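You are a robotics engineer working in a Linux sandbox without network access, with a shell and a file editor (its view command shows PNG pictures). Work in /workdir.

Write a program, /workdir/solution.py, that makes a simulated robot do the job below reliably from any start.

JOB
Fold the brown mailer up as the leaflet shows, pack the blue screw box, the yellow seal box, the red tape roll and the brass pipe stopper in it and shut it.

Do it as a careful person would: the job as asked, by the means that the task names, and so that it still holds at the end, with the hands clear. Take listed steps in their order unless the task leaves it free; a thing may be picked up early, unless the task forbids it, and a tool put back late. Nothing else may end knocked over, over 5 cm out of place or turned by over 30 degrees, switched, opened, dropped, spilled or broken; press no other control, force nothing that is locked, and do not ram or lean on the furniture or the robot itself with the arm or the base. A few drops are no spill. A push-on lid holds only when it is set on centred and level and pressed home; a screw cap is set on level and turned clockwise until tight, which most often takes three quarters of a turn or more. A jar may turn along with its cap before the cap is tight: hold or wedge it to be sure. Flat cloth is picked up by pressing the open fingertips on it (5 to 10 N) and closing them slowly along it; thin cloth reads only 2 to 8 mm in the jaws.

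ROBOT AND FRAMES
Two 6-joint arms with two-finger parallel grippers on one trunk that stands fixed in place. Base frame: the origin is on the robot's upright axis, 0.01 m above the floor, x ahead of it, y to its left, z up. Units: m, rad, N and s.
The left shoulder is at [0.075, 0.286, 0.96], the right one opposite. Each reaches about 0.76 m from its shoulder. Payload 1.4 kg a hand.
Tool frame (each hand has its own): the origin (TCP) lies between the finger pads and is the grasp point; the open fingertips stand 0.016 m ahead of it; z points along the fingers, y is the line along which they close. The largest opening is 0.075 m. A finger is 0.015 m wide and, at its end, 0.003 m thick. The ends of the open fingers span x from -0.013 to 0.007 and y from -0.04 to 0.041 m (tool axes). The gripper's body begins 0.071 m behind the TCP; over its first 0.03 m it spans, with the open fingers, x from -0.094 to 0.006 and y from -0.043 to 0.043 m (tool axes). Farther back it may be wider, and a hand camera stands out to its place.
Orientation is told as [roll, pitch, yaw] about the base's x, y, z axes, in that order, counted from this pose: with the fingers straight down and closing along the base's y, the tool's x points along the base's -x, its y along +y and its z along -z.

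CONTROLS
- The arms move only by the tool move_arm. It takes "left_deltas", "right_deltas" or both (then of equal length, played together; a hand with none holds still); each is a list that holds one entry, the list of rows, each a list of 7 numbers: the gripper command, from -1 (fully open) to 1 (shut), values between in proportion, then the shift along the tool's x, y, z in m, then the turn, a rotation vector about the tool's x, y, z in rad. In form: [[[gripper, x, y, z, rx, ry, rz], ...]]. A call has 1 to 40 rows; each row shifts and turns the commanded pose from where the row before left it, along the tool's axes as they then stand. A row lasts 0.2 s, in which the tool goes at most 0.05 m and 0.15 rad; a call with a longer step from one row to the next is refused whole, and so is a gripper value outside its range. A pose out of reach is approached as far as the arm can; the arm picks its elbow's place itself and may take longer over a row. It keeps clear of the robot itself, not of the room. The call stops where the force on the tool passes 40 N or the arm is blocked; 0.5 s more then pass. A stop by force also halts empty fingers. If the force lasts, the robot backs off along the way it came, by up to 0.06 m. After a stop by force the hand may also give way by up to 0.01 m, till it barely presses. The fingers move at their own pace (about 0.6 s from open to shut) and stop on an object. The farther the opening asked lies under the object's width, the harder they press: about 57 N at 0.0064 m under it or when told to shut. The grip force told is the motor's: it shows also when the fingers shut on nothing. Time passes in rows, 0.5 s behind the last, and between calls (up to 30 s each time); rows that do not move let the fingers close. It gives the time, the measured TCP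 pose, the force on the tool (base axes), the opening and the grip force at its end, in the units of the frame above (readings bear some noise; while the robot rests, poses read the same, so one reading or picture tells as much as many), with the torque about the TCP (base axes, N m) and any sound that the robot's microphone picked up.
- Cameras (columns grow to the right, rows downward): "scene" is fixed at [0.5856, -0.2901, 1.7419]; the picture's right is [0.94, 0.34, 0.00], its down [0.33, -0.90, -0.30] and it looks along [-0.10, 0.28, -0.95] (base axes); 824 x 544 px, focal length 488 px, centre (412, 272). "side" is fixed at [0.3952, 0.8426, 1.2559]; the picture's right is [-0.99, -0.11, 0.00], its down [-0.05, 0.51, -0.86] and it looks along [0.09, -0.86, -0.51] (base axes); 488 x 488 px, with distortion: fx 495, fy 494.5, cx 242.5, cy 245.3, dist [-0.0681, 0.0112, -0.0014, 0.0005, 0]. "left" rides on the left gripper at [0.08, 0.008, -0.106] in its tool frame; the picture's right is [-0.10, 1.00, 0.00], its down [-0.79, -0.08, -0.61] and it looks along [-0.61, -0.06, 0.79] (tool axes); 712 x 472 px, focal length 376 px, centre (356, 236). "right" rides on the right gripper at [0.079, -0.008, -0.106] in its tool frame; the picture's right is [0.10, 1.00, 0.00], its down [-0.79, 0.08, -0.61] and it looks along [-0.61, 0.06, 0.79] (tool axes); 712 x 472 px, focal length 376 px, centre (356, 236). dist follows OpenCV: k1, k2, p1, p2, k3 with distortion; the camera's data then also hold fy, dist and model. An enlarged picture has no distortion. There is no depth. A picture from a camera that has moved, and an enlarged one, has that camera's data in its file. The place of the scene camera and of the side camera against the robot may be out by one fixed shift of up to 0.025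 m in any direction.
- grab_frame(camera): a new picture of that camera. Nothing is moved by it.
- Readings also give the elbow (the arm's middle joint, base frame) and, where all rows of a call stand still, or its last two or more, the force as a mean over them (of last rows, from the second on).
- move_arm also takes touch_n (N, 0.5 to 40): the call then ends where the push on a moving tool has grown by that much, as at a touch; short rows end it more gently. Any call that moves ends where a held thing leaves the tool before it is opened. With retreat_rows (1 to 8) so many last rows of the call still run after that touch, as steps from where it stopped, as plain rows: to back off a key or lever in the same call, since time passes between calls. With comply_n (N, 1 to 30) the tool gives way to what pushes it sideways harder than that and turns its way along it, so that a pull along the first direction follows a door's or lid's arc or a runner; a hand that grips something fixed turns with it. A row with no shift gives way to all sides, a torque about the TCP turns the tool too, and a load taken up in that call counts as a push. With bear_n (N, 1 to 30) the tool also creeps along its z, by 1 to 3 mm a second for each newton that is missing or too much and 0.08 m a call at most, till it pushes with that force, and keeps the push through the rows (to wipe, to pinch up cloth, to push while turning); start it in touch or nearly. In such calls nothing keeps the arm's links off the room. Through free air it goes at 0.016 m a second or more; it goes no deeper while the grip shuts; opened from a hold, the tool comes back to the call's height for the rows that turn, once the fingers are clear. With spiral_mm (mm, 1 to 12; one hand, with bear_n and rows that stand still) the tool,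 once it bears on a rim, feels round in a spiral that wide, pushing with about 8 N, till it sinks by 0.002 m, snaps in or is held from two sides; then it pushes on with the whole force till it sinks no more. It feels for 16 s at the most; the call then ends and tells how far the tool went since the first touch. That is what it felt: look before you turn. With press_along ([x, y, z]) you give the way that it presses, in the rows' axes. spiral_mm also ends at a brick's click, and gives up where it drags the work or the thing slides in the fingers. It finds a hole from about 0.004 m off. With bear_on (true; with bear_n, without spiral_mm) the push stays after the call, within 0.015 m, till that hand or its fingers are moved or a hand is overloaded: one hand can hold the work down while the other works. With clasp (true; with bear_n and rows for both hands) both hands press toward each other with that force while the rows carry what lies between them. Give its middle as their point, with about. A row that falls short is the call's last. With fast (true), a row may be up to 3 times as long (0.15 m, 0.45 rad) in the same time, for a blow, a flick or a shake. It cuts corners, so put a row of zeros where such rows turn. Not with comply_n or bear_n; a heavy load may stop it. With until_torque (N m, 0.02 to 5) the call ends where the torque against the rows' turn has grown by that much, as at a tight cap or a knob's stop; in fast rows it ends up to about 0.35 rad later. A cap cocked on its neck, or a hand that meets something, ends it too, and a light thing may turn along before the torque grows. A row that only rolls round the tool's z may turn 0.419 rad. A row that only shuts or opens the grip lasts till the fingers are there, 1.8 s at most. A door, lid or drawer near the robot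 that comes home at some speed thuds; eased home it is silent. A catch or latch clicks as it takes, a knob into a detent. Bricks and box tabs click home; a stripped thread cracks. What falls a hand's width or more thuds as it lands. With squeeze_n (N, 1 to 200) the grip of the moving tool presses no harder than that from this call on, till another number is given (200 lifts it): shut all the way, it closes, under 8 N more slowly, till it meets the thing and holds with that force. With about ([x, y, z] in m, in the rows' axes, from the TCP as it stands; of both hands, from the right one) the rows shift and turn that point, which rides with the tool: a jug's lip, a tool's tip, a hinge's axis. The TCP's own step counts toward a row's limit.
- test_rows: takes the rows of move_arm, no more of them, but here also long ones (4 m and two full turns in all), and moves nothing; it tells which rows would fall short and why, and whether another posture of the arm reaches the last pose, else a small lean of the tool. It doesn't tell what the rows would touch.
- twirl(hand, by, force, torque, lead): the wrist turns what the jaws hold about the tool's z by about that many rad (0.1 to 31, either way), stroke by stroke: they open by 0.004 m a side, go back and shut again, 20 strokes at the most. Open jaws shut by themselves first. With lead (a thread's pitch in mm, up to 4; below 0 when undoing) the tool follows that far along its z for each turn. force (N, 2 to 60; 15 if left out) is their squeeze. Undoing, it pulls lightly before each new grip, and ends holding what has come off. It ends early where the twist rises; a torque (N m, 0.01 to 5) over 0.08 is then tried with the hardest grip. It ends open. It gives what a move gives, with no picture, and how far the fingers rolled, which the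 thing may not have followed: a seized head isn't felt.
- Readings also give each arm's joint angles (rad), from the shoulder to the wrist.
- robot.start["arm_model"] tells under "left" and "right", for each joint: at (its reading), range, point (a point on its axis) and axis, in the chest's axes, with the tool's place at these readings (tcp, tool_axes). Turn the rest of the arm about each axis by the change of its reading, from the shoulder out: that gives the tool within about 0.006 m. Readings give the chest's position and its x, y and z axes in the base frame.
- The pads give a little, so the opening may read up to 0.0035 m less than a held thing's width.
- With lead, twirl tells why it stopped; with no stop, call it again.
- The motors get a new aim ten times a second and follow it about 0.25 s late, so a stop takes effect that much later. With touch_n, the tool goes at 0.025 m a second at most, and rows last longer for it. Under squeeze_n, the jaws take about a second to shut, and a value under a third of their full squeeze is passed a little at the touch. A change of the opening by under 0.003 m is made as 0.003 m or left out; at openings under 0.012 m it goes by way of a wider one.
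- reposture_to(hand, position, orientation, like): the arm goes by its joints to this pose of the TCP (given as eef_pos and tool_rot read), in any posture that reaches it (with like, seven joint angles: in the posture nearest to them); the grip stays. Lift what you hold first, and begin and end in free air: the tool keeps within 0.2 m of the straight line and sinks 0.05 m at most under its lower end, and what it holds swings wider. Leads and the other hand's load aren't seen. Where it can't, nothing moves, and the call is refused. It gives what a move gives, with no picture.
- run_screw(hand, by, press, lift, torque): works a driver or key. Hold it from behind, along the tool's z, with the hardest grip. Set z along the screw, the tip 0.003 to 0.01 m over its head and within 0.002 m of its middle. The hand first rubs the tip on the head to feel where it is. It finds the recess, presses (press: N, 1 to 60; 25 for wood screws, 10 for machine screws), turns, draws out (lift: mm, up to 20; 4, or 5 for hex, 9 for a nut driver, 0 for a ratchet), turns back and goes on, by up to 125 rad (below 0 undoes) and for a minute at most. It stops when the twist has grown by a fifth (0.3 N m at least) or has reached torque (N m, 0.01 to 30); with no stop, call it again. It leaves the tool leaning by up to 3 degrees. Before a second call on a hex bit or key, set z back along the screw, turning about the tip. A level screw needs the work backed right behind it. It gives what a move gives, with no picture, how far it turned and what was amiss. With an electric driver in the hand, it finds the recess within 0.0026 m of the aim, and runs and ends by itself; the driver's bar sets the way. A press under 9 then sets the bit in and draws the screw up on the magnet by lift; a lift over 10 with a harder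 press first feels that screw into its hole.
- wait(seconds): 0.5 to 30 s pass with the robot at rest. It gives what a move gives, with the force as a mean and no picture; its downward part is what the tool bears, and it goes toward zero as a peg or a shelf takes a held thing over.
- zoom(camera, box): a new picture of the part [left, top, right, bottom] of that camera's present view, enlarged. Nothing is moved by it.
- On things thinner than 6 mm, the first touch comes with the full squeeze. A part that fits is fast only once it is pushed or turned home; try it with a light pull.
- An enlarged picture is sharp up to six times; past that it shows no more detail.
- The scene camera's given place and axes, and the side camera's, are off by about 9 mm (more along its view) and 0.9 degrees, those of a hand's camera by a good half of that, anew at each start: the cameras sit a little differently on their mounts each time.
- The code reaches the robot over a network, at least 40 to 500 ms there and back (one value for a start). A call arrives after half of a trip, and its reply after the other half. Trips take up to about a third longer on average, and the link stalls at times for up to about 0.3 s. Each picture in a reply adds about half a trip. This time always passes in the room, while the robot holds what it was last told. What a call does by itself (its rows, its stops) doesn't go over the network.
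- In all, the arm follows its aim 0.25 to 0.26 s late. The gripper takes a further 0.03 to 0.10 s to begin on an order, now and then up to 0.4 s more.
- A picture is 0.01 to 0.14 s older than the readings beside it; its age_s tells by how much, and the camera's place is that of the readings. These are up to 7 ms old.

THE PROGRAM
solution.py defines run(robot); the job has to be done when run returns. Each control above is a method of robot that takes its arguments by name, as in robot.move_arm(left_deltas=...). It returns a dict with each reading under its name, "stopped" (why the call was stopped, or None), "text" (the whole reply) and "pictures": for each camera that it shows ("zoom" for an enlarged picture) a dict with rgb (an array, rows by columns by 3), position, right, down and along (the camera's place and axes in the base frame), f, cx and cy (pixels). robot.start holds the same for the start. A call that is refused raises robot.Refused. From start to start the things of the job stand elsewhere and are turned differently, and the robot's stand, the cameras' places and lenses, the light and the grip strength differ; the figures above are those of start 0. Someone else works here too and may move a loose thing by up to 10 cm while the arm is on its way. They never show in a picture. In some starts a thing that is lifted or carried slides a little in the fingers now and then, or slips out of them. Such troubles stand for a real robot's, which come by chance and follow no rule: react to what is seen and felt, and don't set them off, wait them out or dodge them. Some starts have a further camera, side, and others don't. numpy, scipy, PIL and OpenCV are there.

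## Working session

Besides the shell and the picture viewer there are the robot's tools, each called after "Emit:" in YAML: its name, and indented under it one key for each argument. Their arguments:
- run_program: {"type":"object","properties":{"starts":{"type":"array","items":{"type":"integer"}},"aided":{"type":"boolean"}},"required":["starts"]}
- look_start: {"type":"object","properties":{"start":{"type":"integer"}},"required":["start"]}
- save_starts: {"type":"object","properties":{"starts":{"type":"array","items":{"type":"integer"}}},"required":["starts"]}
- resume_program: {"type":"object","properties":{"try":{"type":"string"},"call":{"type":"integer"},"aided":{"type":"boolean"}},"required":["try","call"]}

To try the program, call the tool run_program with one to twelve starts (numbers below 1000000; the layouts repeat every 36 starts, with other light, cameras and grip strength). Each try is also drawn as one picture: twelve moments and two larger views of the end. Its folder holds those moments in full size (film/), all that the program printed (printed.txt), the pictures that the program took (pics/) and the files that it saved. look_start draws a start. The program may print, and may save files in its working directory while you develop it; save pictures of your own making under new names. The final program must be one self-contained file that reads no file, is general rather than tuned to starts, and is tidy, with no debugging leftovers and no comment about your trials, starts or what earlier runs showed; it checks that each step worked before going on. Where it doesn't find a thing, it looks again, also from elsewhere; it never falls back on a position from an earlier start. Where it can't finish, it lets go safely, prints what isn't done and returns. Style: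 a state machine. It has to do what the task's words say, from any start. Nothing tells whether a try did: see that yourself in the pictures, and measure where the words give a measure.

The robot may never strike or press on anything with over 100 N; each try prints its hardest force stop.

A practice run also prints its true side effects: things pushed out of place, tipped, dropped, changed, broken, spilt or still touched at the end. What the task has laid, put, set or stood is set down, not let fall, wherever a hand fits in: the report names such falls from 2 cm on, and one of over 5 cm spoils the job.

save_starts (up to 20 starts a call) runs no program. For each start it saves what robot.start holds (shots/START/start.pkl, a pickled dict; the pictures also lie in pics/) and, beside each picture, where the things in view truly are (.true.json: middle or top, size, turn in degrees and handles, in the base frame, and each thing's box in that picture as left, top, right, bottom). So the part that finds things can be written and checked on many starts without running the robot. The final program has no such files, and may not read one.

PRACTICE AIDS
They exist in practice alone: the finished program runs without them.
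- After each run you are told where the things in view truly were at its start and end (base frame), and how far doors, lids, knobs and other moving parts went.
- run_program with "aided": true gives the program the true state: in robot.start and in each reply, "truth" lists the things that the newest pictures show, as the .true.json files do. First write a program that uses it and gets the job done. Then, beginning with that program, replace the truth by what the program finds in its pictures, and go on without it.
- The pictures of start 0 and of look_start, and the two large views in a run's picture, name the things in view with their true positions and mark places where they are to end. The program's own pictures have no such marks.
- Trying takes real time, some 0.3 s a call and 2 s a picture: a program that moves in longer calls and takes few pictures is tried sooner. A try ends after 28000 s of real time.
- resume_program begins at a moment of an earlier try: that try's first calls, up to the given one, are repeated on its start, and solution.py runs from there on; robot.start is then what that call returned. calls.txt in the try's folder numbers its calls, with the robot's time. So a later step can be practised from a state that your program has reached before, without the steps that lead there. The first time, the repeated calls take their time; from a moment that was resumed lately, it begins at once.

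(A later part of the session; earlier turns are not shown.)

```bash
cd /workdir && cat src/80_packing.py src/90_job.py
```

```text
# ---------------------------------------------------------------- packing

STOWAGE = np.array([(-59, -42), (58, 50)])      # the part of the base that the wings and the tuck leave free
FAR = 565       # up to here from its shoulder, a hand takes a thing however it is turned
AHEAD = 3       # of a thing's middle stand the tips of the leaning fingers
ASKEW = 28      # a thing that is let go at less than this angle settles on its foot
# x, y and heading of the box about which each hand reaches into it best
PACKING = {'right': (375, 90, -96), 'left': (375, 220, -45)}


@dataclass
class Errand:
    """How a thing gets into the box: the jaws that take it, where it will lie, and the steps that set it there."""
    ease: float
    askew: float = 0
    jaws: Jaws = None
    packed: Lying = None
    steps: list = ()


class Packer(Folder):
    """Takes the goods from the tray into the box."""

    def extent(self, jaws, thing):
        """The size of a thing between these jaws, across them and upward."""
        return thing.size if thing.rounding else abs((inv(jaws.frame) @ thing.frame)[:3, :3]) @ thing.size

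    def taking(self, jaws, thing):
        """The steps that come down over a thing and straddle it."""
        width = min(OPEN, self.extent(jaws, thing)[0] + 17)
        steps = [jaws(0, width, 0, 0, up, y=AHEAD) for up in (45, 0)]
        return [steps[0].back(50, width), *steps]

    def stowed(self, size, rounding):
        """Where a thing lies as far in a back corner of the box as it and the fingers beside it have room."""
        thing = Lying(shift(z=FACE), size, rounding)
        fingers = list(product((-size[0] / 2 - 6, size[0] / 2 + 6), (-10, 0, 10), [0]))
        points = np.r_[thing.outline()[::3], thing.outline()[::9] / 2, fingers]
        spots = np.array(list(product(*np.linspace(STOWAGE[0] + size[:2] / 2, STOWAGE[1] - size[:2] / 2, 21).T, [0])))
        gaps = np.min([packed.beside(spots[:, None] + points).min(1) for packed in self.packed.values()], 0, initial=8)
        return thing.moved(shift(*spots[np.argmax(100 * gaps + abs(spots[:, 0]) + 1.1 * spots[:, 1])]))

    def setting(self, side, packed, lean):
        """The steps that set a thing down which was taken at this lean, and how far it is then from level."""
        x, y, _ = packed.frame[:3, 3]
        jaws, size = Jaws(self, side, packed.frame, -1, np.interp(y, (-24, 33), (18, 45))), packed.size     # under the lid
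        tilt = np.sign(x) * np.interp(abs(x) + size[0] / 2, (48, 66), (0, 11))      # away from the side wall
        low = dot(size[:2], abs(sin(np.array([tilt, jaws.pitch - lean])))) / 2 - 1
        return ([jaws(tilt, size[0] + 10, 0, 0, z, y=AHEAD - back)
                 for z, back in ((105, 23), (80, 3), (low + 12, 0), (low, 0))], abs(jaws.pitch - lean))

    def errand(self, name, sides=SIDES):
        """The most comfortable way to take a thing and to set it into the box, and of those the most nearly level one."""
        thing, self.handled, errands = self.things[name], name, [Errand(-1)]
        stowed = cache(lambda *size: self.stowed(np.array(size), thing.rounding))
        frames = [inv(self.place) @ thing.frame @ turn(2, yaw * DEG)
                  for yaw in (KINDS[name] if thing.rounding else Kind).grips]
        for side in sides:
            for jaws in self.options(frames, lambda jaws: self.taking(jaws, thing), [side], (14, 22, 30, 38), [-1],
                                     first=ENDS)[:6]:
                if jaws.ease >= 0:
                    packed = stowed(*self.extent(jaws, thing).round())
                    steps, askew = self.setting(side, packed, jaws.pitch)
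                    errands.append(Errand(min(jaws.ease, self.ease(side, steps), (ASKEW - askew) / 50),
                                          askew, jaws, packed, steps))
        self.handled = None
        return max(errands, key=lambda errand: min(errand.ease, 2 * EASY) - errand.askew / 1000)

    def with_tray_at(self, place):
        """The loose things as they lie once the tray has been drawn to this place."""
        tray = self.things[TRAY]
        return {name: thing.moved(place @ inv(tray.frame)) if tray.beside(thing.frame[:3, 3]) < 0 else thing
                for name, thing in self.things.items()}

    def tray_hand(self, goal):
        """The best hand, and its steps, to draw the tray to the goal by its rim."""
        tray, things = self.things[TRAY], self.things
        frames = [tray.frame @ turn(2, k * np.pi / 2) @ shift(tray.size[k % 2] / 2 - 1.5, part * tray.size[1 - k % 2])
                  for k, part in product(range(4), (-.35, 0, .35))]
        frames = [inv(self.place) @ frame for frame in frames
                  if all(thing.beside(frame[:3, 3]) > 20 for thing in things.values() if thing is not tray)]
        self.things = {}
        jaws, path = self.towing(frames, tray.frame, goal, (90, 8, 24), False)
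        self.things = things
        return jaws, path

    def last_look(self, side, name, height, over):
        """A thing as the hand that is to take it sees it from this height, or else from its step over the thing."""
        before = self.things[name]
        self.park(other(side))
        if not self.hover(side, before.frame[:3, 3], height):
            self.travel(side, replace(over, width=OPEN))
        thing = find_thing(self.view(side), KINDS[name], self.floor(name)) or self.search(name) and self.things[name]
        if not thing or norm(thing.frame[:3, 3] - before.frame[:3, 3]) > 25:
            raise Setback(f'the {name} is not where it was')
        return thing

    def draw_tray(self, goal):
        jaws, path = self.tray_hand(goal)
        self.p('tray', fm(self.things[TRAY].frame[:2,3],0), '->', fm(goal[:2,3],0), jaws.side, jaws.pitch, fm(jaws.ease,2))
        if jaws.ease < 0:
            raise Setback('no hand can draw the tray')
        before = self.things[TRAY].frame
        off = (self.last_look(jaws.side, TRAY, 200, path[0]).frame - before)[:2, 3]
        self.p(' off', off)
        self.draw(jaws, [step.moved(shift(*off)) for step in path], 25)
        self.things = self.with_tray_at(goal)
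        if not self.search(TRAY) or norm(self.things[TRAY].frame[:2, 3] - goal[:2, 3]) > 20:
            raise Setback('the tray did not come along')

    def fetch_tray(self):
        """Draws the tray near enough for a hand to take the goods on it, and moves the box out of the way of that."""
        def gap(place):
            points = apply(place @ inv(tray.frame), tray.outline())
            return min(OVERHANG - 5 - outside(self.table, points).max(),
                       np.inf if self.leaflet is None else outside(self.leaflet, points).min() - 40)

        def near(place):
            return all(norm((self.with_tray_at(place)[name].frame[:3, 3] - self.arms[side].shoulder)[:2]) < FAR
                       for name in goods)

        def rate():
            low = apply(self.place, self.rims()[self.rims()[:, 2] < 50])
            ease = min(tray.moved(between(tray.frame, goal, part) @ inv(tray.frame)).beside(low).min()
                       for part in np.linspace(0, 1, 5)) / 100 - .1
            self.things, self.packed = self.with_tray_at(goal), dict(packed)
            for name in goods:
                if ease >= 0:
                    errand = self.errand(name, [side])
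                    ease, self.packed[name] = min(ease, errand.ease), errand.packed
                    del self.things[name]
            self.things, self.packed = things, packed
            return ease if ease < 0 or near(tray.frame) else min(ease, self.tray_hand(goal)[0].ease)
        things, packed, tray = self.things, self.packed, self.things[TRAY]
        goods = [name for name in GOODS if name in things and tray.beside(things[name].frame[:3, 3]) < 0]
        for side, self.station in PACKING.items():
            for goal in free_places(tray.frame, tray.frame, gap, 3, fits=near):
                if rate() > TIGHT or self.bring(rate, TIGHT / 2, False):
                    if not near(tray.frame):
                        self.draw_tray(goal)
                    return
        raise Setback('there is no place for the tray within reach')

    def lay(self, jaws, path, squeeze):
        """Carries what the hand holds down these steps, lets go of it and comes back."""
        held = jaws.arm.width
        self.travel(jaws.side, replace(path[0], width=0), squeeze)
        jaws.expect(held, 6)
        jaws.move([replace(step, width=0) for step in path[1:]], pace=10, squeeze=squeeze)
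        jaws.expect(held, 6)
        jaws.arm.load = 0
        jaws.move(path[-1:] * 3 + path[::-1])

    def pack(self, name):
        """Takes a thing and sets it down in the box."""
        errand = self.within_reach(lambda: self.errand(name))
        jaws, side, arm = errand.jaws, errand.jaws.side, errand.jaws.arm
        thing = self.last_look(side, name, 100, self.taking(jaws, self.things[name])[0])
        turned = 0 if thing.rounding else (heading(thing.frame) - heading(jaws.frame) + 45) % 90 - 45
        jaws.local = inv(self.place) @ level(*thing.frame[:3, 3], heading(jaws.frame) + turned)
        size, squeeze, over = self.extent(jaws, thing), KINDS[name].squeeze, self.taking(jaws, thing)[1]
        self.travel(side, over)
        jaws.land(0, over.width, 0, 0, 0, AHEAD)
        path = self.taking(jaws, thing)
        jaws.move([path[2], replace(path[2], width=0)], squeeze=squeeze)
        self.p('grip', name, side, jaws.pitch, fm(size[:2],0), fm(arm.width), fm(jaws.tip()), fm(jaws.force()[2],0), 'd', fm(thing.frame[:3, 3] - self.things[name].frame[:3, 3],0))
        jaws.expect(size[0], 9)
        arm.load = norm(size[:2]) / 2
        try:
            jaws.move([replace(step, width=0) for step in path[::-1]], squeeze=squeeze)
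            self.lay(jaws, errand.steps, squeeze)
        except Setback:
            if arm.load and arm.width > 10:
                self.lay(jaws, path, squeeze)
            else:
                self.things[name] = thing.moved(shift(*(arm.pose() - thing.frame)[:2, 3]))
            raise
        self.see(f'set {to_vector(errand.packed.frame)[[0,1,5]]} {errand.askew:.0f}', cam=side)
        self.packed[name] = errand.packed
        del self.things[name]

    def settle(self, name):
        """Packs a thing, unless it has slipped into the box and lies well there, or out of sight or reach."""
        seen, thing = self.search(name), self.things.get(name)
        if thing and self.inside(thing.frame[:3, 3]):
            packed = thing.moved(inv(self.place))
            if not seen or box_distance(packed.outline()[:, :2], *STOWAGE).max() < 5 or self.errand(name).ease < TIGHT:
                self.packed[name] = packed
                del self.things[name]
                return
        if not seen:
            raise Setback(f'the {name} is not to be seen')
        self.pack(name)

# ---------------------------------------------------------------- the job

# x, y and heading of the mailer about which the arms reach each part of the work best
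FLAT_WORK, WALL_WORK, WING_WORK, LID_WORK = (385, 110, -50), (425, 100, -84), (370, 50, -80), (365, 50, -98)
RAISED = 16     # from this angle on a finger fits under a flap
LIDS = (0, 55), (18, 65), (35, 65), (50, 60), (55, 45), (72, 100), (90, 90)     # angles at which lid and tuck come to rest
LEANING = {'back wall': range(0, 60, 2)}
TRIES = 5


def side_folds(side):
    return {f'{side} outer wall': range(0, 93, 3), f'{side} inner wall': range(0, 150, 5)}


class Job(Packer):
    """The states of the job: each one does what is still missing of its part and gives the next state."""

    home = None     # where the tray stood

    def review(self, folds):
        """Finds the mailer, and after a setback these folds too."""
        if self.tries and 'back wall' in folds:
            self.right_blank()
        self.locate(folds if self.tries else None)

    def find_blank(self):
        self.survey(3)
        self.map_table()
        return self.centre_blank

    def centre_blank(self):
        self.station = FLAT_WORK
        self.locate()
        self.bring()
        return self.calibrate_arms

    def calibrate_arms(self):
        self.survey(len(GAUGING))
        for side in SIDES:
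            self.feel_tips(side)
        if self.search(TRAY):
            self.home = self.things[TRAY].frame
        return self.lift_edges

    def stand(self, name, least, *bent_to):
        """Raises a flap of the flat blank until it stays at the least angle or more."""
        for _ in range(5):
            if self.angles.get(name, 0) >= least:
                return
            self.locate({name: range(0, 112, 4)} if self.tries or self.angles.get(name, 0) > 60 else None)
            if self.angles.get(name, 0) < RAISED:
                self.lift(name)
            elif self.angles[name] < least:
                self.bend(name, *bent_to)
        raise Setback(f'the {name} does not stay up')

    def lift_edges(self):
        for name in ('left inner wall', 'right inner wall', 'left back ear', 'right back ear', 'front wall'):
            self.stand(name, RAISED)
        return self.stand_flaps

    def stand_flaps(self):
        """Close to the trunk, a standing right ear is in the way of the hand that bends the front wall."""
        self.stand('left back ear', 85, 128, 158)
        if self.place[0, 3] > 355:
            self.stand('right back ear', 85, 128, 158)
        self.stand('front wall', 83, 149, 149)
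        self.angles.update({f'{side} front ear': -14 for side in SIDES})      # the table has bent them back
        self.stand('right back ear', 85, 128, 158)
        return self.crease_back_wall

    def crease_back_wall(self):
        self.review(LEANING)
        self.crease_back()
        self.locate(LEANING)
        if self.angles['back wall'] < 30:
            raise Setback('the back wall does not stay up')
        return self.turn_front_ears

    def turn_front_ears(self):
        self.station = WALL_WORK
        self.review({**LEANING, **{f'{side} front ear': range(-20, 104, 4) for side in SIDES}})
        self.bring()
        for side in SIDES:
            name = f'{side} front ear'
            if self.angles[name] < 85 or self.angles['front wall'] < 82:
                self.locate()
                self.swing_ear(side)
            if self.angles[name] < 85:
                raise Setback(f'the {name} does not stay in')
        self.locate({'front wall': range(68, 93, 4), 'back wall': range(24, 60, 2)})
        if self.angles['front wall'] < 82:
            raise Setback('the front wall leans out')
        return self.lock_right_wall

    def lock_wall(self, rolling, *raising):
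        for jaws in raising:
            self.raise_side(jaws)
        self.roll(rolling)
        if rolling.side == 'right':
            self.ease_back()
        self.press_tabs(rolling)
        self.release(other(rolling.side), 40)
        self.release(rolling.side, 30)

    def lock_right_wall(self):
        self.review({'back wall': range(0, 93, 2), **side_folds('right')})
        self.lock_wall(*self.hold_back())
        return self.lock_left_wall

    def lock_left_wall(self):
        self.review(side_folds('left'))
        self.lock_wall(*self.hold_wall())
        return self.bring_tray

    def tray_offset(self):
        return norm((self.things[TRAY].frame - self.home)[:2, 3])

    def bring_tray(self):
        self.locate()
        for name in (TRAY, *GOODS):
            self.search(name)
        if TRAY in self.things:
            if self.home is None or not self.tries and self.tray_offset() > 40:     # someone has moved it
                self.home = self.things[TRAY].frame
            self.fetch_tray()
        return self.pack_goods

    def pack_goods(self):
        for name in GOODS:
            if name not in self.packed:
                self.locate()
                self.settle(name)
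        return self.return_tray

    def return_tray(self):
        if self.home is not None and self.search(TRAY) and self.tray_offset() > 15:
            frame = self.things[TRAY].frame
            self.draw_tray(level(*self.home[:3, 3], heading(frame) + (heading(self.home) - heading(frame) + 90) % 180 - 90))
        return self.fold_right_wing

    def fold_right_wing(self):
        self.station = WING_WORK
        self.review({'right wing': range(0, 112, 4)})
        self.free_wing(self.fold_wing('right', False))
        self.release('left', 40)
        return self.fold_tuck

    def fold_tuck(self):
        self.locate()
        self.crease_tuck()
        return self.shut_box

    def find_lid(self):
        """Finds the mailer, and gives the angle of its lid."""
        rests = [(lid, tuck) for lid, tuck in LIDS if lid >= rest_after(self.angles.get('lid', 0) - 15)]
        for view in self.views(apply(self.place, (0, 0, 60)), 200):
            shares = []
            for self.angles['lid'], self.angles['tuck'] in rests:
                shares.append(self.match(view).share + .05 * (self.angles['lid'] == 90))
            lid, _ = self.angles['lid'], self.angles['tuck'] = rests[np.argmax(shares)]
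            folds = {'lid': range(lid - 10, lid + 11, 2), 'tuck': range(30, 80, 5), 'left wing': (103, 80, 50, 25, 0)}
            if self.recognise(view, folds if lid < TUCKED else None):
                return self.angles['lid']
        raise Setback('the mailer is not to be seen')

    def shut_box(self):
        self.station = LID_WORK
        if not self.tries or self.find_lid() < TUCKED:
            self.locate()
            self.angles['lid'] = np.clip(self.angles['lid'], 28, 46) if self.covered() else 0     # where the hand holds it
            clamp = self.fold_wing('left', True)
            self.release('right', 40)
            self.shut_lid(clamp)
        self.locate()
        home = self.press_lid()
        if self.find_lid() < 90 or not home:
            raise Setback('the lid does not stay shut')

    def let_go(self):
        """Frees both hands and parks them, as far as that goes."""
        for side, arm in self.arms.items():
            arm.load = 0
            if abs(arm.joints(arm.read) - PARKED).max() > .15:
                with suppress(Exception):
                    self.release(side, min(OPEN, max(40, arm.width + 10)))
        for side in SIDES * 2:
            with suppress(Exception):
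                self.park(side)

    def work(self, state):
        """Runs the states; one that meets with a setback is begun again."""
        while state:
            try:
                self.p('==', self.n, state.__name__)
                state, self.tries = state(), 0
            except Exception as setback:        # also a refused call, or a picture that no fit makes sense of
                print(f'Setback in {state.__name__}: {setback}')
                self.p('!!', self.n, setback); self.failed()
                self.let_go()
                self.tries += 1
                if self.tries == TRIES:
                    print('Not done:', state.__name__.replace('_', ' '), 'and all that follows it.')
                    return
        print('The mailer is folded, packed and shut.')


def run(robot):
    job = Job(robot)
    job.work(job.find_blank)
```

```bash
cd /workdir && cat src/35_things.py && python3 ed.py find_patches find_thing && cat runs/147_start1012/printed.txt && ls runs/147_start1012 && ls runs/147_start1012/pics | grep png | tr '\n' ' '
```

```text
# ---------------------------------------------------------------- loose things

def rounded(size, radius):
    """Points round a rectangle with rounded corners, and the outward direction at each."""
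    angles = (np.arange(0, 360, 90)[:, None] + np.linspace(.01, 89.99, 7)).ravel()
    outward = np.c_[cos(angles), sin(angles), 0 * angles]
    return np.sign(outward) * (np.array(size) / 2 - radius) + radius * outward, outward


@dataclass
class Kind:
    hues: tuple
    size: tuple
    rounding: float = 0
    grips: range = range(0, 360, 90)        # the directions in which the fingers hold it best
    squeeze: float = 15     # that it bears well
    label: float = 0        # width of the white strip on its top
    head: float = 0         # height of a six-sided head under a thinner shank
    banded: bool = False    # its sides have another colour, or mirror one
    hollow: bool = False

    def skin(self):
        """The corners of its coloured faces about its middle, and where each one's face looks."""
        ring, outward = rounded(self.size, self.rounding)
        up = np.tile(Z, (len(ring), 1))
        flats = np.max([outward @ (cos(angle), sin(angle), 0) for angle in range(0, 360, 60)], 0)
        top, foot = (.8 * ring, ring / flats[:, None]) if self.head else (ring, ring)
        top, foot = top + up * self.size[2] / 2, foot - up * self.size[2] / 2
        faces = [(np.maximum(top, (-np.inf, self.label - self.size[1] / 2, 0)), up), (foot, -up)]
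        faces += [(foot + up * self.head, up)] * bool(self.head) + [(top, outward), (foot, outward)] * (not self.banded)
        return np.concatenate(faces, 1)


TRAY = 'green tray'
KINDS = {'blue screw box': Kind((152, 205), (56, 32, 16), label=10),
         'yellow seal box': Kind((8, 45), (52, 36, 16), label=11.5),
         'red tape roll': Kind((-55, -6), (47, 47, 16), 23.5, grips=range(0, 360, 20), banded=True),
         'brass pipe stopper': Kind((6, 47), (25, 25, 20), 12.5, grips=range(30, 360, 60), squeeze=40, head=7.5, banded=True),
         TRAY: Kind((90, 150), (159, 219, 22), 12, hollow=True)}
GOODS = [name for name in KINDS if name != TRAY]


@dataclass
class Lying:
    """A loose thing as it lies: a level frame under its middle, and its size along that frame."""
    frame: np.ndarray
    size: np.ndarray
    rounding: float
    hollow: bool = False

    def moved(self, by):
        return replace(self, frame=by @ self.frame)

    def outline(self):
        ring = apply(self.frame, rounded(self.size, self.rounding)[0])
        return np.linspace(ring, np.roll(ring, 1, 0), 6, endpoint=False).reshape(-1, 3)

    def beside(self, points):
        """How far the points lie from it as seen from above."""
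        half = self.size[:2] / 2 - self.rounding
        return box_distance(apply(inv(self.frame), points)[..., :2], -half, half) - self.rounding

    def distance(self, points):
        aside = abs(self.beside(points) + 2) - 2 if self.hollow else self.beside(points)
        return box_distance(np.stack([aside, points[..., 2] - self.frame[2, 3] - self.size[2]], -1), -np.inf, 0)
# 40
def find_patches(view, kind, floor):
    """Rim and foot of each patch that has about a kind's colour and size; floor tells the height under a point."""
    contours = cv2.findContours(view.coloured(kind.hues), cv2.RETR_EXTERNAL, cv2.CHAIN_APPROX_NONE)[0]
    patches, parted = [], combinations(sorted(contours, key=cv2.contourArea)[-5:], 2)       # as by a label
    for contour in [*contours, *(np.r_[a, b] for a, b in parted if cdist(a[:, 0], b[:, 0]).min() < len(b) / 6)]:
        corners = cv2.convexHull(contour)[:, 0]
        rim = evenly(corners + .5)
        height = floor(view.on_plane(rim.mean(0), floor(0 * Z) + kind.size[2] / 2))
        middle = view.on_plane(rim.mean(0), height + kind.size[2] / 2)
        share = cv2.contourArea(corners) * (view.project(middle)[1] / view.focal[0]) ** 2 / np.prod(kind.size[:2])
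        if .15 < share < 2.5 and norm(middle[:2]) < 1100:
            patches.append((abs(np.log(share)), rim, np.r_[middle[:2], height]))
    return [patch[1:] for patch in sorted(patches, key=lambda patch: patch[0])[:4]]

# 40
def find_thing(view, kind, floor):
    """The thing of this kind that fits one of the patches best, or None."""
    patches = find_patches(view, kind, floor)
    for stances, need in (([np.eye(4)], .62), ([turn(0, np.pi), turn(0, np.pi / 2), turn(1, np.pi / 2)], .8)):
        _, score, lying = max((fit_thing(view, kind, stance, level(*foot, yaw) @ shift(y=kind.size[1] / 12), rim)
                               for (rim, foot), stance, yaw in product(patches, stances, range(0, 360, 45))),
                              key=lambda fit: fit[0], default=(0, 0, None))
        view.score = score
        if score > need:
            return lying
    return None

Setback in pack_goods: a pose was out of reach
Setback in pack_goods: the left hand does not hold what it should
Setback in pack_goods: the red tape roll is not where it was
Setback in pack_goods: the left hand does not hold what it should
Setback in pack_goods: the red tape roll is not to be seen
Not done: pack goods and all that follows it.
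calls.txt
film
film.png
pics
printed.txt
solution.py
000_left.png 000_right.png 000_scene.png 000_side.png 004_scene.png 005_zoom.png 008_left.png 011_left.png 014_left.png 019_right.png 022_right.png 025_right.png 028_scene.png 029_zoom.png 030_scene.png 031_zoom.png 032_scene.png 033_zoom.png 052_zoom.png 070_zoom.png 071_scene.png 072_zoom.png 074_left.png 077_left.png 079_left.png 082_left.png 084_left.png 087_left.png 089_left.png 091_left.png 095_right.png 098_right.png 100_right.png 103_right.png 105_right.png 107_right.png 110_right.png 112_right.png 114_scene.png 115_zoom.png 128_zoom.png 129_zoom.png 145_zoom.png 147_left.png 156_left.png 159_zoom.png 161_left.png 170_left.png 172_zoom.png 174_left.png 183_left.png 185_zoom.png 188_left.png 197_left.png 199_zoom.png 201_left.png 210_left.png 212_zoom.png 214_left.png 223_left.png 225_zoom.png 228_left.png 236_left.png 238_zoom.png 241_left.png 251_left.png 253_zoom.png 256_left.png 265_left.png 268_zoom.png 276_left.png 278_zoom.png 293_zoom.png 308_zoom.png 317_left.png 319_zoom.png 326_zoom.png 336_left.png 339_zoom.png 346_zoom.png 356_zoom.png 357_zoom.png 364_zoom.png 365_zoom.png 375_left.png 380_zoom.png 390_right.png 394_zoom.png 395_zoom.png 401_zoom.png 430_zoom.png 463_zoom.png 464_zoom.png 465_scene.png 466_zoom.png 467_scene.png 468_zoom.png 469_scene.png 470_zoom.png 471_scene.png 472_zoom.png 473_zoom.png 474_zoom.png 480_zoom.png 482_left.png 488_zoom.png 489_zoom.png 490_zoom.png 493_left.png 504_zoom.png 505_zoom.png 507_left.png 518_zoom.png 519_zoom.png 521_left.png 529_zoom.png 530_zoom.png 532_left.png 543_zoom.png 544_zoom.png 545_scene.png 546_zoom.png 554_zoom.png 556_left.png 560_zoom.png 561_zoom.png 563_left.png 576_zoom.png 577_zoom.png 578_scene.png 579_zoom.png 580_side.png 581_zoom.png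 583_left.png 586_right.png 
```

```bash
cd /workdir && sed -n '400,560p' runs/147_start1012/calls.txt | cut -c1-150; cd runs/147_start1012/pics && python3 /workdir/mont.py 3 0.6 490_zoom.png 493_left.png 505_zoom.png 507_left.png 518_zoom.png 519_zoom.png 521_left.png 529_zoom.png 530_zoom.png 532_left.png 543_zoom.png 546_zoom.png; ls pics 2>/dev/null; cat /workdir/mont.py
```

```text
400 1248.0 s move_arm
401 1250.0 s move_arm
402 1252.0 s move_arm
403 1253.6 s move_arm
404 1256.4 s move_arm
405 1258.2 s move_arm
406 1260.3 s move_arm
407 1262.1 s move_arm
408 1268.0 s move_arm
409 1275.0 s move_arm
410 1275.1 s zoom
411 1275.7 s zoom
412 1276.0 s grab_frame
413 1276.2 s zoom
414 1276.7 s grab_frame
415 1276.9 s zoom
416 1277.4 s grab_frame
417 1277.6 s zoom
418 1277.9 s grab_frame
419 1278.1 s zoom
420 1278.3 s zoom
421 1278.5 s zoom
422 1292.9 s move_arm
423 1296.1 s move_arm
424 1300.0 s move_arm
425 1302.0 s move_arm
426 1308.9 s move_arm
427 1308.9 s zoom
428 1315.5 s move_arm
429 1315.6 s grab_frame
430 1319.7 s move_arm
431 1323.5 s move_arm
432 1328.0 s move_arm
433 1330.0 s move_arm
434 1338.0 s move_arm
435 1338.1 s zoom
436 1338.4 s zoom
437 1338.9 s zoom
438 1346.8 s move_arm
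439 1346.8 s grab_frame
440 1353.9 s move_arm
441 1355.2 s move_arm
442 1357.0 s move_arm
443 1359.8 s move_arm
444 1362.6 s move_arm
445 1364.4 s move_arm
446 1366.4 s move_arm
447 1367.8 s move_arm
448 1376.5 s move_arm
449 1377.7 s move_arm
450 1377.8 s zoom
451 1378.3 s zoom
452 1386.2 s move_arm
453 1386.3 s grab_frame
454 1391.5 s move_arm
455 1392.9 s move_arm
456 1395.5 s move_arm
457 1398.2 s move_arm
458 1400.8 s move_arm
459 1405.2 s move_arm
460 1408.4 s move_arm
461 1412.2 s move_arm
462 1419.1 s move_arm
463 1419.2 s zoom
464 1419.7 s zoom
465 1427.4 s move_arm
466 1427.5 s grab_frame
467 1432.4 s move_arm
468 1433.7 s move_arm
469 1436.5 s move_arm
470 1442.6 s move_arm
471 1444.6 s move_arm
472 1446.4 s move_arm
473 1452.2 s move_arm
474 1452.2 s zoom
475 1452.7 s zoom
476 1461.2 s move_arm
477 1461.3 s grab_frame
478 1465.2 s move_arm
479 1466.6 s move_arm
480 1469.0 s move_arm
481 1475.5 s move_arm
482 1478.1 s move_arm
483 1483.1 s move_arm
484 1486.8 s move_arm
485 1490.4 s move_arm
486 1496.7 s move_arm
487 1496.8 s zoom
488 1498.1 s zoom
489 1498.7 s grab_frame
490 1498.9 s zoom
491 1509.0 s move_arm
492 1512.2 s move_arm
493 1515.8 s move_arm
494 1516.6 s move_arm
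495 1518.6 s move_arm
496 1527.6 s move_arm
497 1528.3 s move_arm
498 1528.4 s zoom
499 1535.7 s move_arm
500 1535.8 s grab_frame
501 1537.6 s move_arm
502 1539.4 s move_arm
503 1545.3 s move_arm
504 1545.4 s zoom
505 1546.0 s zoom
506 1553.5 s move_arm
507 1553.6 s grab_frame
508 1556.6 s move_arm
509 1558.0 s move_arm
510 1559.8 s move_arm
511 1562.9 s move_arm
512 1565.5 s move_arm
513 1571.5 s move_arm
514 1574.7 s move_arm
515 1581.0 s move_arm
516 1583.0 s move_arm
517 1584.8 s move_arm
518 1592.2 s move_arm
519 1592.2 s zoom
520 1592.8 s zoom
521 1593.0 s grab_frame
522 1593.2 s zoom
523 1595.1 s grab_frame
524 1595.3 s zoom
525 1604.3 s move_arm
526 1604.3 s grab_frame
527 1612.2 s move_arm
528 1618.8 s move_arm
529 1618.8 s grab_frame
530 1625.7 s move_arm
import sys
from PIL import Image, ImageDraw
def mont(files,out,cols=2,scale=1.0):
    ims=[Image.open(f).convert('RGB') for f in files]
    w=int(max(i.size[0] for i in ims)*scale);h=int(max(i.size[1] for i in ims)*scale)
    rows=(len(ims)+cols-1)//cols
    W=Image.new('RGB',(w*cols,h*rows))
    for j,(f,im) in enumerate(zip(files,ims)):
        im=im.resize((int(im.size[0]*scale),int(im.size[1]*scale)),Image.LANCZOS)
        ImageDraw.Draw(im).text((3,3),f.split('/')[-1][:-4],fill=(255,255,0))
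        W.paste(im,((j%cols)*w,(j//cols)*h))
    W.save(out)
if __name__=='__main__':
    mont(sys.argv[3:],'/workdir/pics/m.png',int(sys.argv[1]),float(sys.argv[2]))
```

View /workdir/pics/m.png

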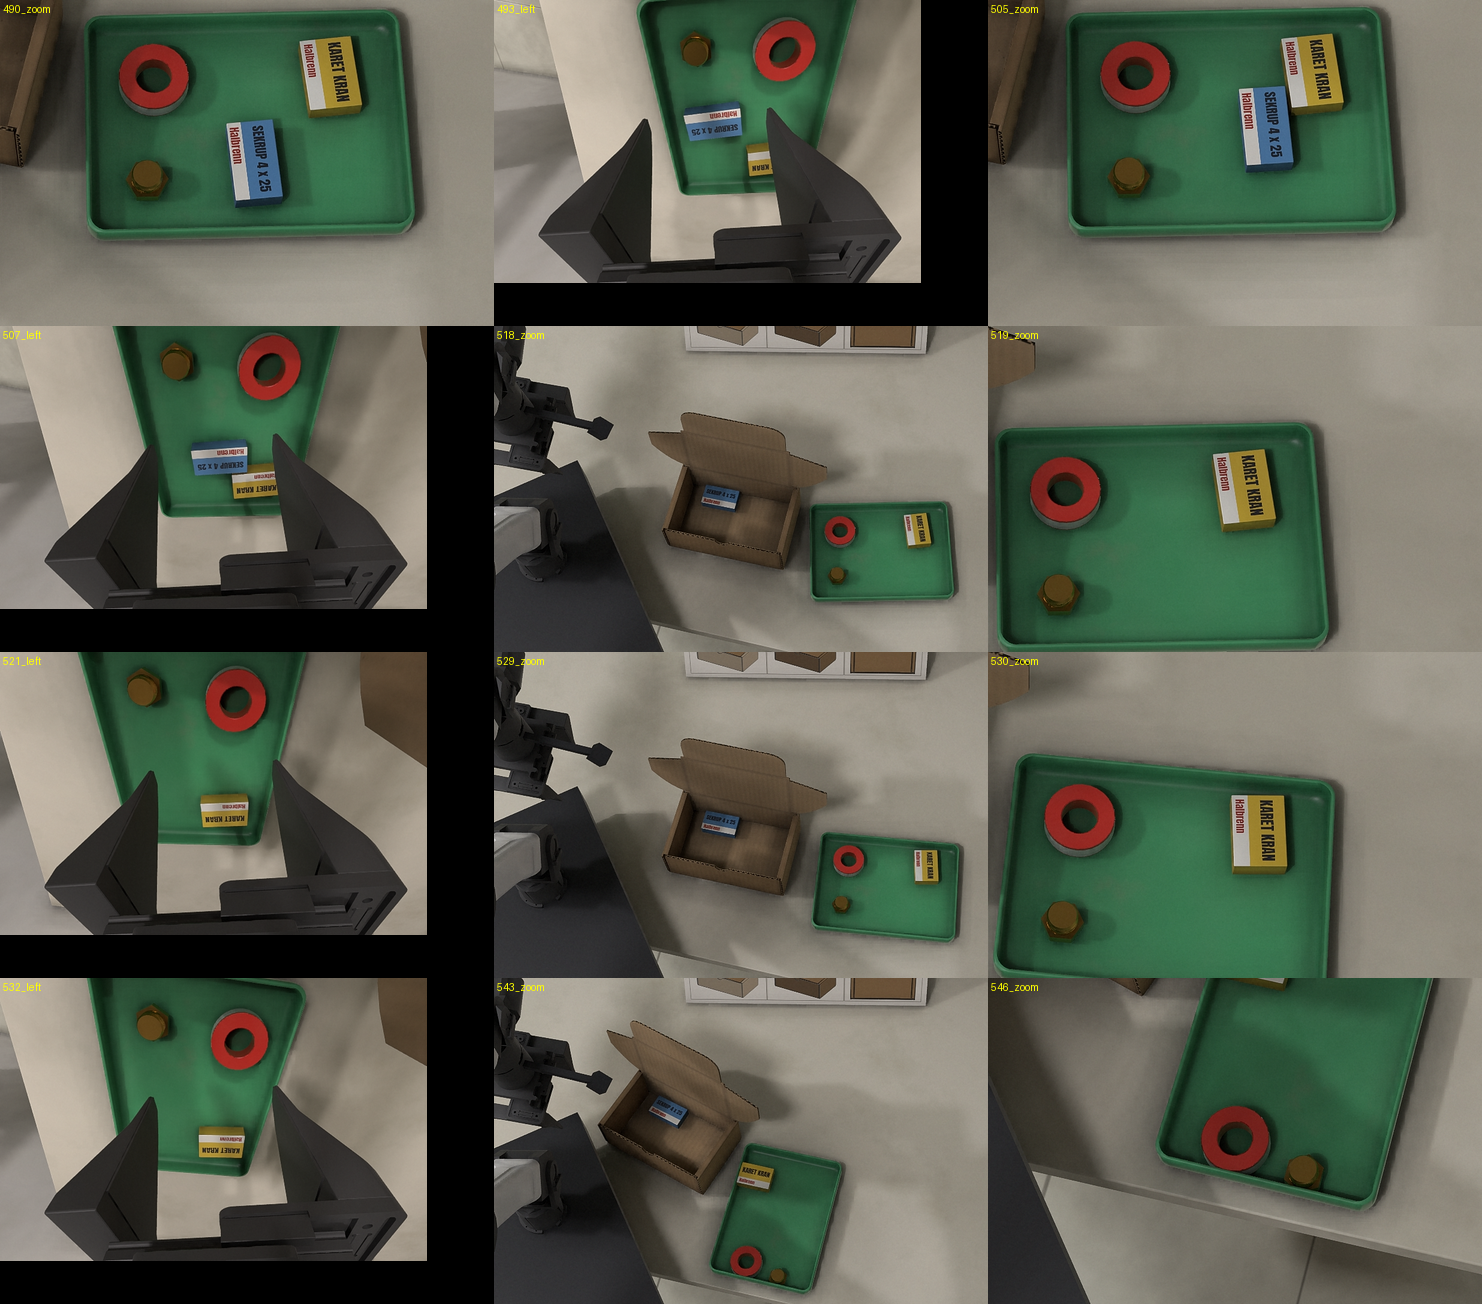

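```bash
cd /workdir; cat peek.py; cp peek.py solution.py; sed -n 1,175p src/60_hands.py
```

```text
import cv2, numpy as np
def run(robot):
    s=robot.start
    print(s.get('stopped'), *[f"{k} {np.round(s[k],3)}" for k in s if k.startswith(('right_','left_')) and k.endswith(('pos','rot','width','force'))])
    T={}
    for cam in ('scene','side','left','right'):
        try: r=robot.grab_frame(camera=cam)
        except Exception as e: continue
        p=r['pictures'][cam]
        if cam in('scene','side'):
            m=[t for t in r['truth'] if t['name'].startswith('brown mailer')][0]
            d=np.array(m.get('centre') or m.get('top'))+[0,0,.05]-p['position']; z=d@p['along']; u=p['cx']+p['f']*(d@p['right'])/z; v=p['cy']+p['f']*(d@p['down'])/z; k=.18*p['f']/z
            r=robot.zoom(camera=cam,box=[max(0,u-k),max(0,v-k),u+k,v+k]); p=r['pictures']['zoom']
        T.update({t['name']:t for t in r['truth']})
        cv2.imwrite(f'k_{cam}.png',p['rgb'][...,::-1])
    print({k[13:]:t.get('now') for k,t in T.items() if any(w in k for w in('lid','tuck','back wall','front wall'))},T.get('brown mailer'))
# ---------------------------------------------------------------- choosing hands and places

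FACE = CARD / 2 + .1    # of the card above its middle
HOVER = 60
OVERHANG = 50           # how far a corner of the base may stand out beyond what is known to be table
TIGHT, EASY = .06, .13  # of a hand's ease
DRAGGED = np.array([(195, 0, 0), (130, 0, 0), (55, 0, 0), (55, -90, 0), (40, 90, 0), (60, 175, 0)])     # spots on the blank
GAUGING = [(-40, 0, 130, 0, -10, 0), (0, 0, 70, 60, -10, 0), (0, 0, 60, -60, -10, 0), (0, 0, 70, 0, -35, 0),
           (-30, 0, 70, 0, -10, 35), (-30, 0, 70, 0, -10, -35), (-100, 60, 60, 0, 0, 0), (-100, -60, 60, 0, 0, 0)]


@dataclass
class Jaws:
    """A hand that works across a crease: it closes in the x-z plane of a frame on the mailer."""
    cell: Cell
    side: str
    local: np.ndarray
    flip: int       # the camera is on this side along the crease
    pitch: float    # the fingers point this far along the crease
    trim: np.ndarray = field(default_factory=lambda: np.zeros(3))
    ease: float = 0
    partners: list = ()     # the other hand's bearings for what it does meanwhile

    @property
    def frame(self):
        return self.cell.place @ self.local @ shift(*self.trim)

    @property
    def arm(self):
        return self.cell.arms[self.side]

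    def __call__(self, tilt, width, finger, x, z, force=(0, 0), grip=None, y=0):
        """The step with the tip of the inner (-1) or outer (1) finger, or their middle (0), at x and z.

        With no tilt the fingers point along -z; a positive tilt turns them toward x.
        """
        down = np.array([sin(tilt), 0, -cos(tilt)])
        pose = axes(np.array([x, y, z]) - 5 * abs(sin(self.pitch)) * down,
                    self.flip * (Y * cos(self.pitch) - down * sin(self.pitch)),
                    down * cos(self.pitch) + Y * sin(self.pitch))
        at = self.arm.tip + Y * self.flip * finger * width / 2
        return Step(self.frame @ pose @ shift(*-at), width if grip is None else grip,
                    self.frame[:3, :3] @ [force[0], 0, force[1]], at)

    def on_flap(self, angle, radius, push=0, grip=0, y=0):
        """The step with the fingers on both faces of the flap, this far from its crease."""
        return self(angle - 90, CARD, 0, radius * cos(angle), radius * sin(angle), (0, -push), grip, y)

    def sweeping(self, name, angle, share=1., out=0, grip=None, radius=38, lean=0):
        """The step with one fingertip pushing the flap's back and the other one closing in behind its parent."""
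        push = share * moment(name, angle, self.cell.angles.get(name, 0)) / radius
        force = push * np.array([-np.interp(angle, (120, 160), (1, 0)) * sin(angle), max(0, cos(angle))])
        z = radius * sin(angle) + FACE - 4 * max(0, cos(angle)) + 3 * force[1]      # the parent gives way
        return self(-90 - lean, max(6, z + np.interp(angle, (80, 100, 120), (20, 10, 1.5))) / cos(lean), -1,
                    radius * cos(angle) + FACE + out, z, force, grip).folding({name: max(0, angle)})

    def palming(self, width, point, push, tilt=0):
        """The step with the edge of the palm pressing down, and a little inward, on a point."""
        step = self(tilt, width, 0, 0, 0, (-push / 5, -push))
        return replace(step.moved(shift(*apply(self.frame, point) - apply(step.pose, PALM))), at=PALM)

    def palm(self):
        return apply(inv(self.frame) @ self.arm.pose(), PALM)

    def move(self, steps, **options):
        self.cell.move({self.side: steps}, **options)

    def tip(self, finger=0):
        return apply(inv(self.frame) @ self.arm.pose(), self.arm.tip + Y * self.flip * finger * self.arm.width / 2)

    def lag(self, step):
        """The shift by which the fingertips have stayed behind a step."""
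        return shift(*apply(step.pose, TIP) - apply(self.arm.pose(), TIP))

    def tilt(self):
        x, _, z = (inv(self.frame) @ self.arm.pose())[:3, 1] * self.flip
        return np.arctan2(z, x) / DEG

    def force(self):
        return -self.arm.force @ self.frame[:3, :3]

    def expect(self, thickness=CARD, slack=4):
        """Makes sure that the fingers hold something of this thickness."""
        if not max(.9, thickness - slack) < self.arm.width < thickness + slack:
            raise Setback(f'the {self.side} hand does not hold what it should')

    def land(self, tilt, width, finger, x, z=FACE, y=0):
        """Sets the fingertips down on the work and corrects its height by what they find."""
        self.move([self(tilt, width, finger, x, z + 6, y=y)])
        for _ in range(3):
            goal = self(tilt, width, finger, x, z - 1, (0, -7), y=y)
            self.move([self(tilt, width, finger, x, z, y=y), goal], pace=4)
            above = self.tip()[2] - apply(inv(self.frame) @ goal.pose, self.arm.tip)[2]
            self.trim[2] += np.clip(above - 1, -6, 6)
            if self.force()[2] < -5:
                return
        raise Setback('the fingertips find nothing to stand on')


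def first_leg(start, goal, gap):
    """Where a thing is first drawn to on a way to its goal that leaves it a gap, or None if there is no such way."""
    need = min(0, gap(start)) - 8
    for x, y in ((0, 0), (-30, 0), (0, 30), (0, -30), (-45, 35)):
        middle = shift(x, y) @ between(start, goal, .5)
        if all(gap(between(middle, end, part)) >= need for part, end in product((0, .25, .5, .75), (start, goal))):
            return middle if x or y else goal
    return None


def free_places(start, wish, gap, count, spacing=.25, turns=(0,), fits=lambda place: True):
    """So many places about the wished one, the nearest first, to which a thing can be drawn with its gap above 0."""
    offsets = np.array(list(product(range(-260, 201, 10), range(-320, 321, 16), turns)))
    need, given = min(0, gap(start)) - 1, [np.full(3, np.inf)]
    for x, y, yaw in offsets[np.argsort(norm(offsets * (1, 1, 4)), kind='stable')]:
        place, away = shift(x, y) @ wish @ turn(2, yaw * DEG), np.array([x, y, 4 * yaw])
        if (norm(given - away).min() > 9 + spacing * norm(away) and fits(place) and gap(place) >= need
                and first_leg(start, place, gap) is not None):
            given.append(away)
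            yield place
            if len(given) > count:
                return


def grips(name):
    """Where along its crease a flap can be taken: the front wall has a notch in its middle."""
    return [crease(name, along=along) for along in ((-30, 30, -55, 55) if name == 'front wall' else (0,))]


class Hands(Cell):
    """Chooses the hands for a piece of work, and brings the mailer to where they reach it."""

    station = None      # x, y and heading about which the present work is best reached

    def options(self, frames, steps, sides=SIDES, pitches=range(-40, 41, 10), flips=(1, -1), beside=None, first=BLADES):
        """The hands and their bearings, the most comfortable first; repeated setbacks shuffle the easy ones."""
        def awkward(jaws):
            if jaws.ease <= EASY:
                return 1 - jaws.ease
            return (abs(jaws.pitch - np.mean(pitches)) / 600 - min(jaws.ease, .2) - jaws.ease / 100
                    + chance.uniform(0, .1) * (self.tries > 1))
        rated, chance = [], np.random.default_rng(self.tries)
        for side, local, flip, pitch in product(sides, frames, flips, pitches):
            jaws = Jaws(self, side, local, flip, pitch)
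            jaws.ease = self.ease(side, steps(jaws), beside, first)
            rated.append(jaws)
        return sorted(rated, key=awkward)

    def within_reach(self, plan):
        """The hand that plan chooses; before that, the mailer is moved if the hand would be cramped."""
        jaws = plan()
        for _ in range(0 if self.covered() else 2):
            if jaws.ease >= TIGHT or not self.bring(lambda: plan().ease, max(0, jaws.ease) + .02, jaws.ease < 0):
                break
            jaws = plan()
        if jaws.ease < 0:
            raise Setback('the hands do not reach the work')
        return jaws

    def choose(self, frames, steps, partner=None, **choices):
        """The best hand for these steps; partner gives, for a hand and its steps, the other one's bearings beside it."""
        def plan():
            options = self.options(frames, steps, **choices)
            options = [jaws for rank, jaws in enumerate(options)
                       if sum(better.side == jaws.side for better in options[:rank]) < 3]
            for jaws in options:
                if partner and jaws.ease >= 0:
                    jaws.partners = partner(jaws, steps(jaws))
                    jaws.ease = min(hand.ease for hand in [jaws, *jaws.partners])
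                if jaws.ease > EASY:
                    return jaws
            return max(options, key=lambda jaws: jaws.ease)
        jaws = self.within_reach(plan)
        self.park(other(jaws.side))
        return jaws
```

Emit:
resume_program:
  try: "147_start1012"
  call: 455
  aided: true

```text
start 1012: the program ran to its end; ended at 1394 s after 6 calls; force stops 0; side effects: order tray was pushed out of place; blue screw box was let fall 5 cm into its place; picture: runs/148_start1012/film.png
truly, at the start (base frame, m): brown mailer middle [0.328, 0.239, 0.76], turned -35.0 degrees; blue screw box middle [0.665, 0.048, 0.77], turned -95.0 degrees; brown mailer inside top [0.33, 0.242, 0.761], turned -35.0 degrees; yellow seal box middle [0.731, 0.101, 0.77], turned -95.0 degrees; red tape roll middle [0.611, 0.122, 0.77], turned -99.0 degrees; brass pipe stopper middle [0.592, 0.05, 0.772], turned -99.0 degrees; brown mailer left outer wall middle [0.225, 0.311, 0.76], turned to -0.0 degrees (shut 90.0, open 0.0); brown mailer back wall middle [0.38, 0.311, 0.76], turned to -0.0 degrees (shut 90.0, open 0.0); brown mailer front wall middle [0.277, 0.166, 0.76], turned to 0.0 degrees (shut 90.0, open 0.0); brown mailer left back ear middle [0.285, 0.377, 0.76], turned to 0.0 degrees (shut 90.0, open 0.0); brown mailer left front ear middle [0.184, 0.234, 0.76], turned to -0.0 degrees (shut 90.0, open 0.0); brown mailer left wall top middle [0.196, 0.332, 0.76], turned to 0.0 degrees (shut 90.0, open 0.0); brown mailer left inner wall middle [0.167, 0.353, 0.76], turned to 0.0 degrees (shut 90.0, open 0.0); brown mailer right outer wall middle [0.431, 0.166, 0.76], turned to -0.0 degrees (shut 90.0, open 0.0); brown mailer right back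 ear middle [0.473, 0.244, 0.76], turned to 0.0 degrees (shut 90.0, open 0.0); brown mailer lid middle [0.43, 0.383, 0.76], turned to -0.0 degrees (shut 90.0, open 0.0)
truly, at the end (base frame, m): brown mailer middle [0.344, 0.264, 0.76], turned -40.0 degrees; blue screw box middle [0.548, 0.098, 0.77], turned -113.0 degrees; brown mailer inside top [0.346, 0.267, 0.761], turned -40.0 degrees; yellow seal box middle [0.596, 0.119, 0.77], turned -111.0 degrees; red tape roll middle [0.487, 0.173, 0.77], turned -115.0 degrees; brass pipe stopper middle [0.449, 0.11, 0.772], turned -116.0 degrees; green order tray middle [0.528, 0.115, 0.769], turned -116.0 degrees; brown mailer right outer wall middle [0.416, 0.204, 0.793], turned to 89.6 degrees (shut 90.0, open 0.0); brown mailer right inner wall middle [0.41, 0.208, 0.793], turned to 90.3 degrees (shut 90.0, open 0.0); brown mailer right front ear middle [0.393, 0.182, 0.791], turned to 89.5 degrees (shut 90.0, open 0.0); brown mailer right wall top middle [0.413, 0.206, 0.825], turned to 89.1 degrees (shut 90.0, open 0.0); brown mailer right lid wing middle [0.463, 0.24, 0.88], turned to -1.4 degrees (shut 90.0, open 0.0); brown mailer back wall middle [0.38, 0.307, 0.792], turned to 89.7 degrees (shut 90.0, open 0.0); brown mailer front wall middle [0.308, 0.221, 0.792], turned to 90.8 degrees (shut 90.0, open 0.0); brown mailer lid middle [0.381, 0.308, 0.88], turned to -0.8 degrees (shut 90.0, open 0.0); brown mailer tuck flap middle [0.382, 0.309, 0.963], turned to 0.0 degrees (shut 90.0, open 0.0)
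truly, parts that move: brown mailer left outer wall turns from 90 (shut) to 0 (open) degrees: -0 at the start, -0.1 to 90.5 on the way, 89.6 at the end; brown mailer back wall turns from 90 (shut) to 0 (open) degrees: -0 at the start, -0.1 to 91.4 on the way, 89.7 at the end; brown mailer front wall turns from 90 (shut) to 0 (open) degrees: 0 at the start, 0 to 148.2 on the way, 90.8 at the end; brown mailer left back ear turns from 90 (shut) to 0 (open) degrees: 0 at the start, 0 to 166.5 on the way, 89.5 at the end; brown mailer left front ear turns from 90 (shut) to 0 (open) degrees: -0 at the start, -27.8 to 159.4 on the way, 89.5 at the end; brown mailer left wall top turns from 90 (shut) to 0 (open) degrees: 0 at the start, -2.9 to 91.2 on the way, 90.1 at the end; brown mailer left inner wall turns from 90 (shut) to 0 (open) degrees: 0 at the start, 0 to 138.8 on the way, 89.3 at the end; brown mailer right outer wall turns from 90 (shut) to 0 (open) degrees: -0 at the start, -0.1 to 90.5 on the way, 89.6 at the end
None left_eef_pos [0.541 0.102 0.793] left_tool_rot [-0.049 -0.716 -0.33 ] left_ft_force [0.8 0.1 0. ] left_width 0.075 left_grasp_force 0.1 right_eef_pos [ 0.157 -0.41   0.99 ] right_tool_rot [ 0.164 -0.072 -2.526] right_ft_force [ 0.1  0.  -0.1] right_width 0.075 right_grasp_force 0.1
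{'right lid wing': -1.4, 'back wall': 89.7, 'front wall': 90.8, 'lid': -0.8, 'tuck flap': 0.0} {'name': 'brown mailer', 'centre': [0.344, 0.264, 0.76], 'size': [0.186, 0.113, 0.003], 'yaw': -40.0, 'tilt': 0, 'foot_top_z': [0.758, 0.761]}
```

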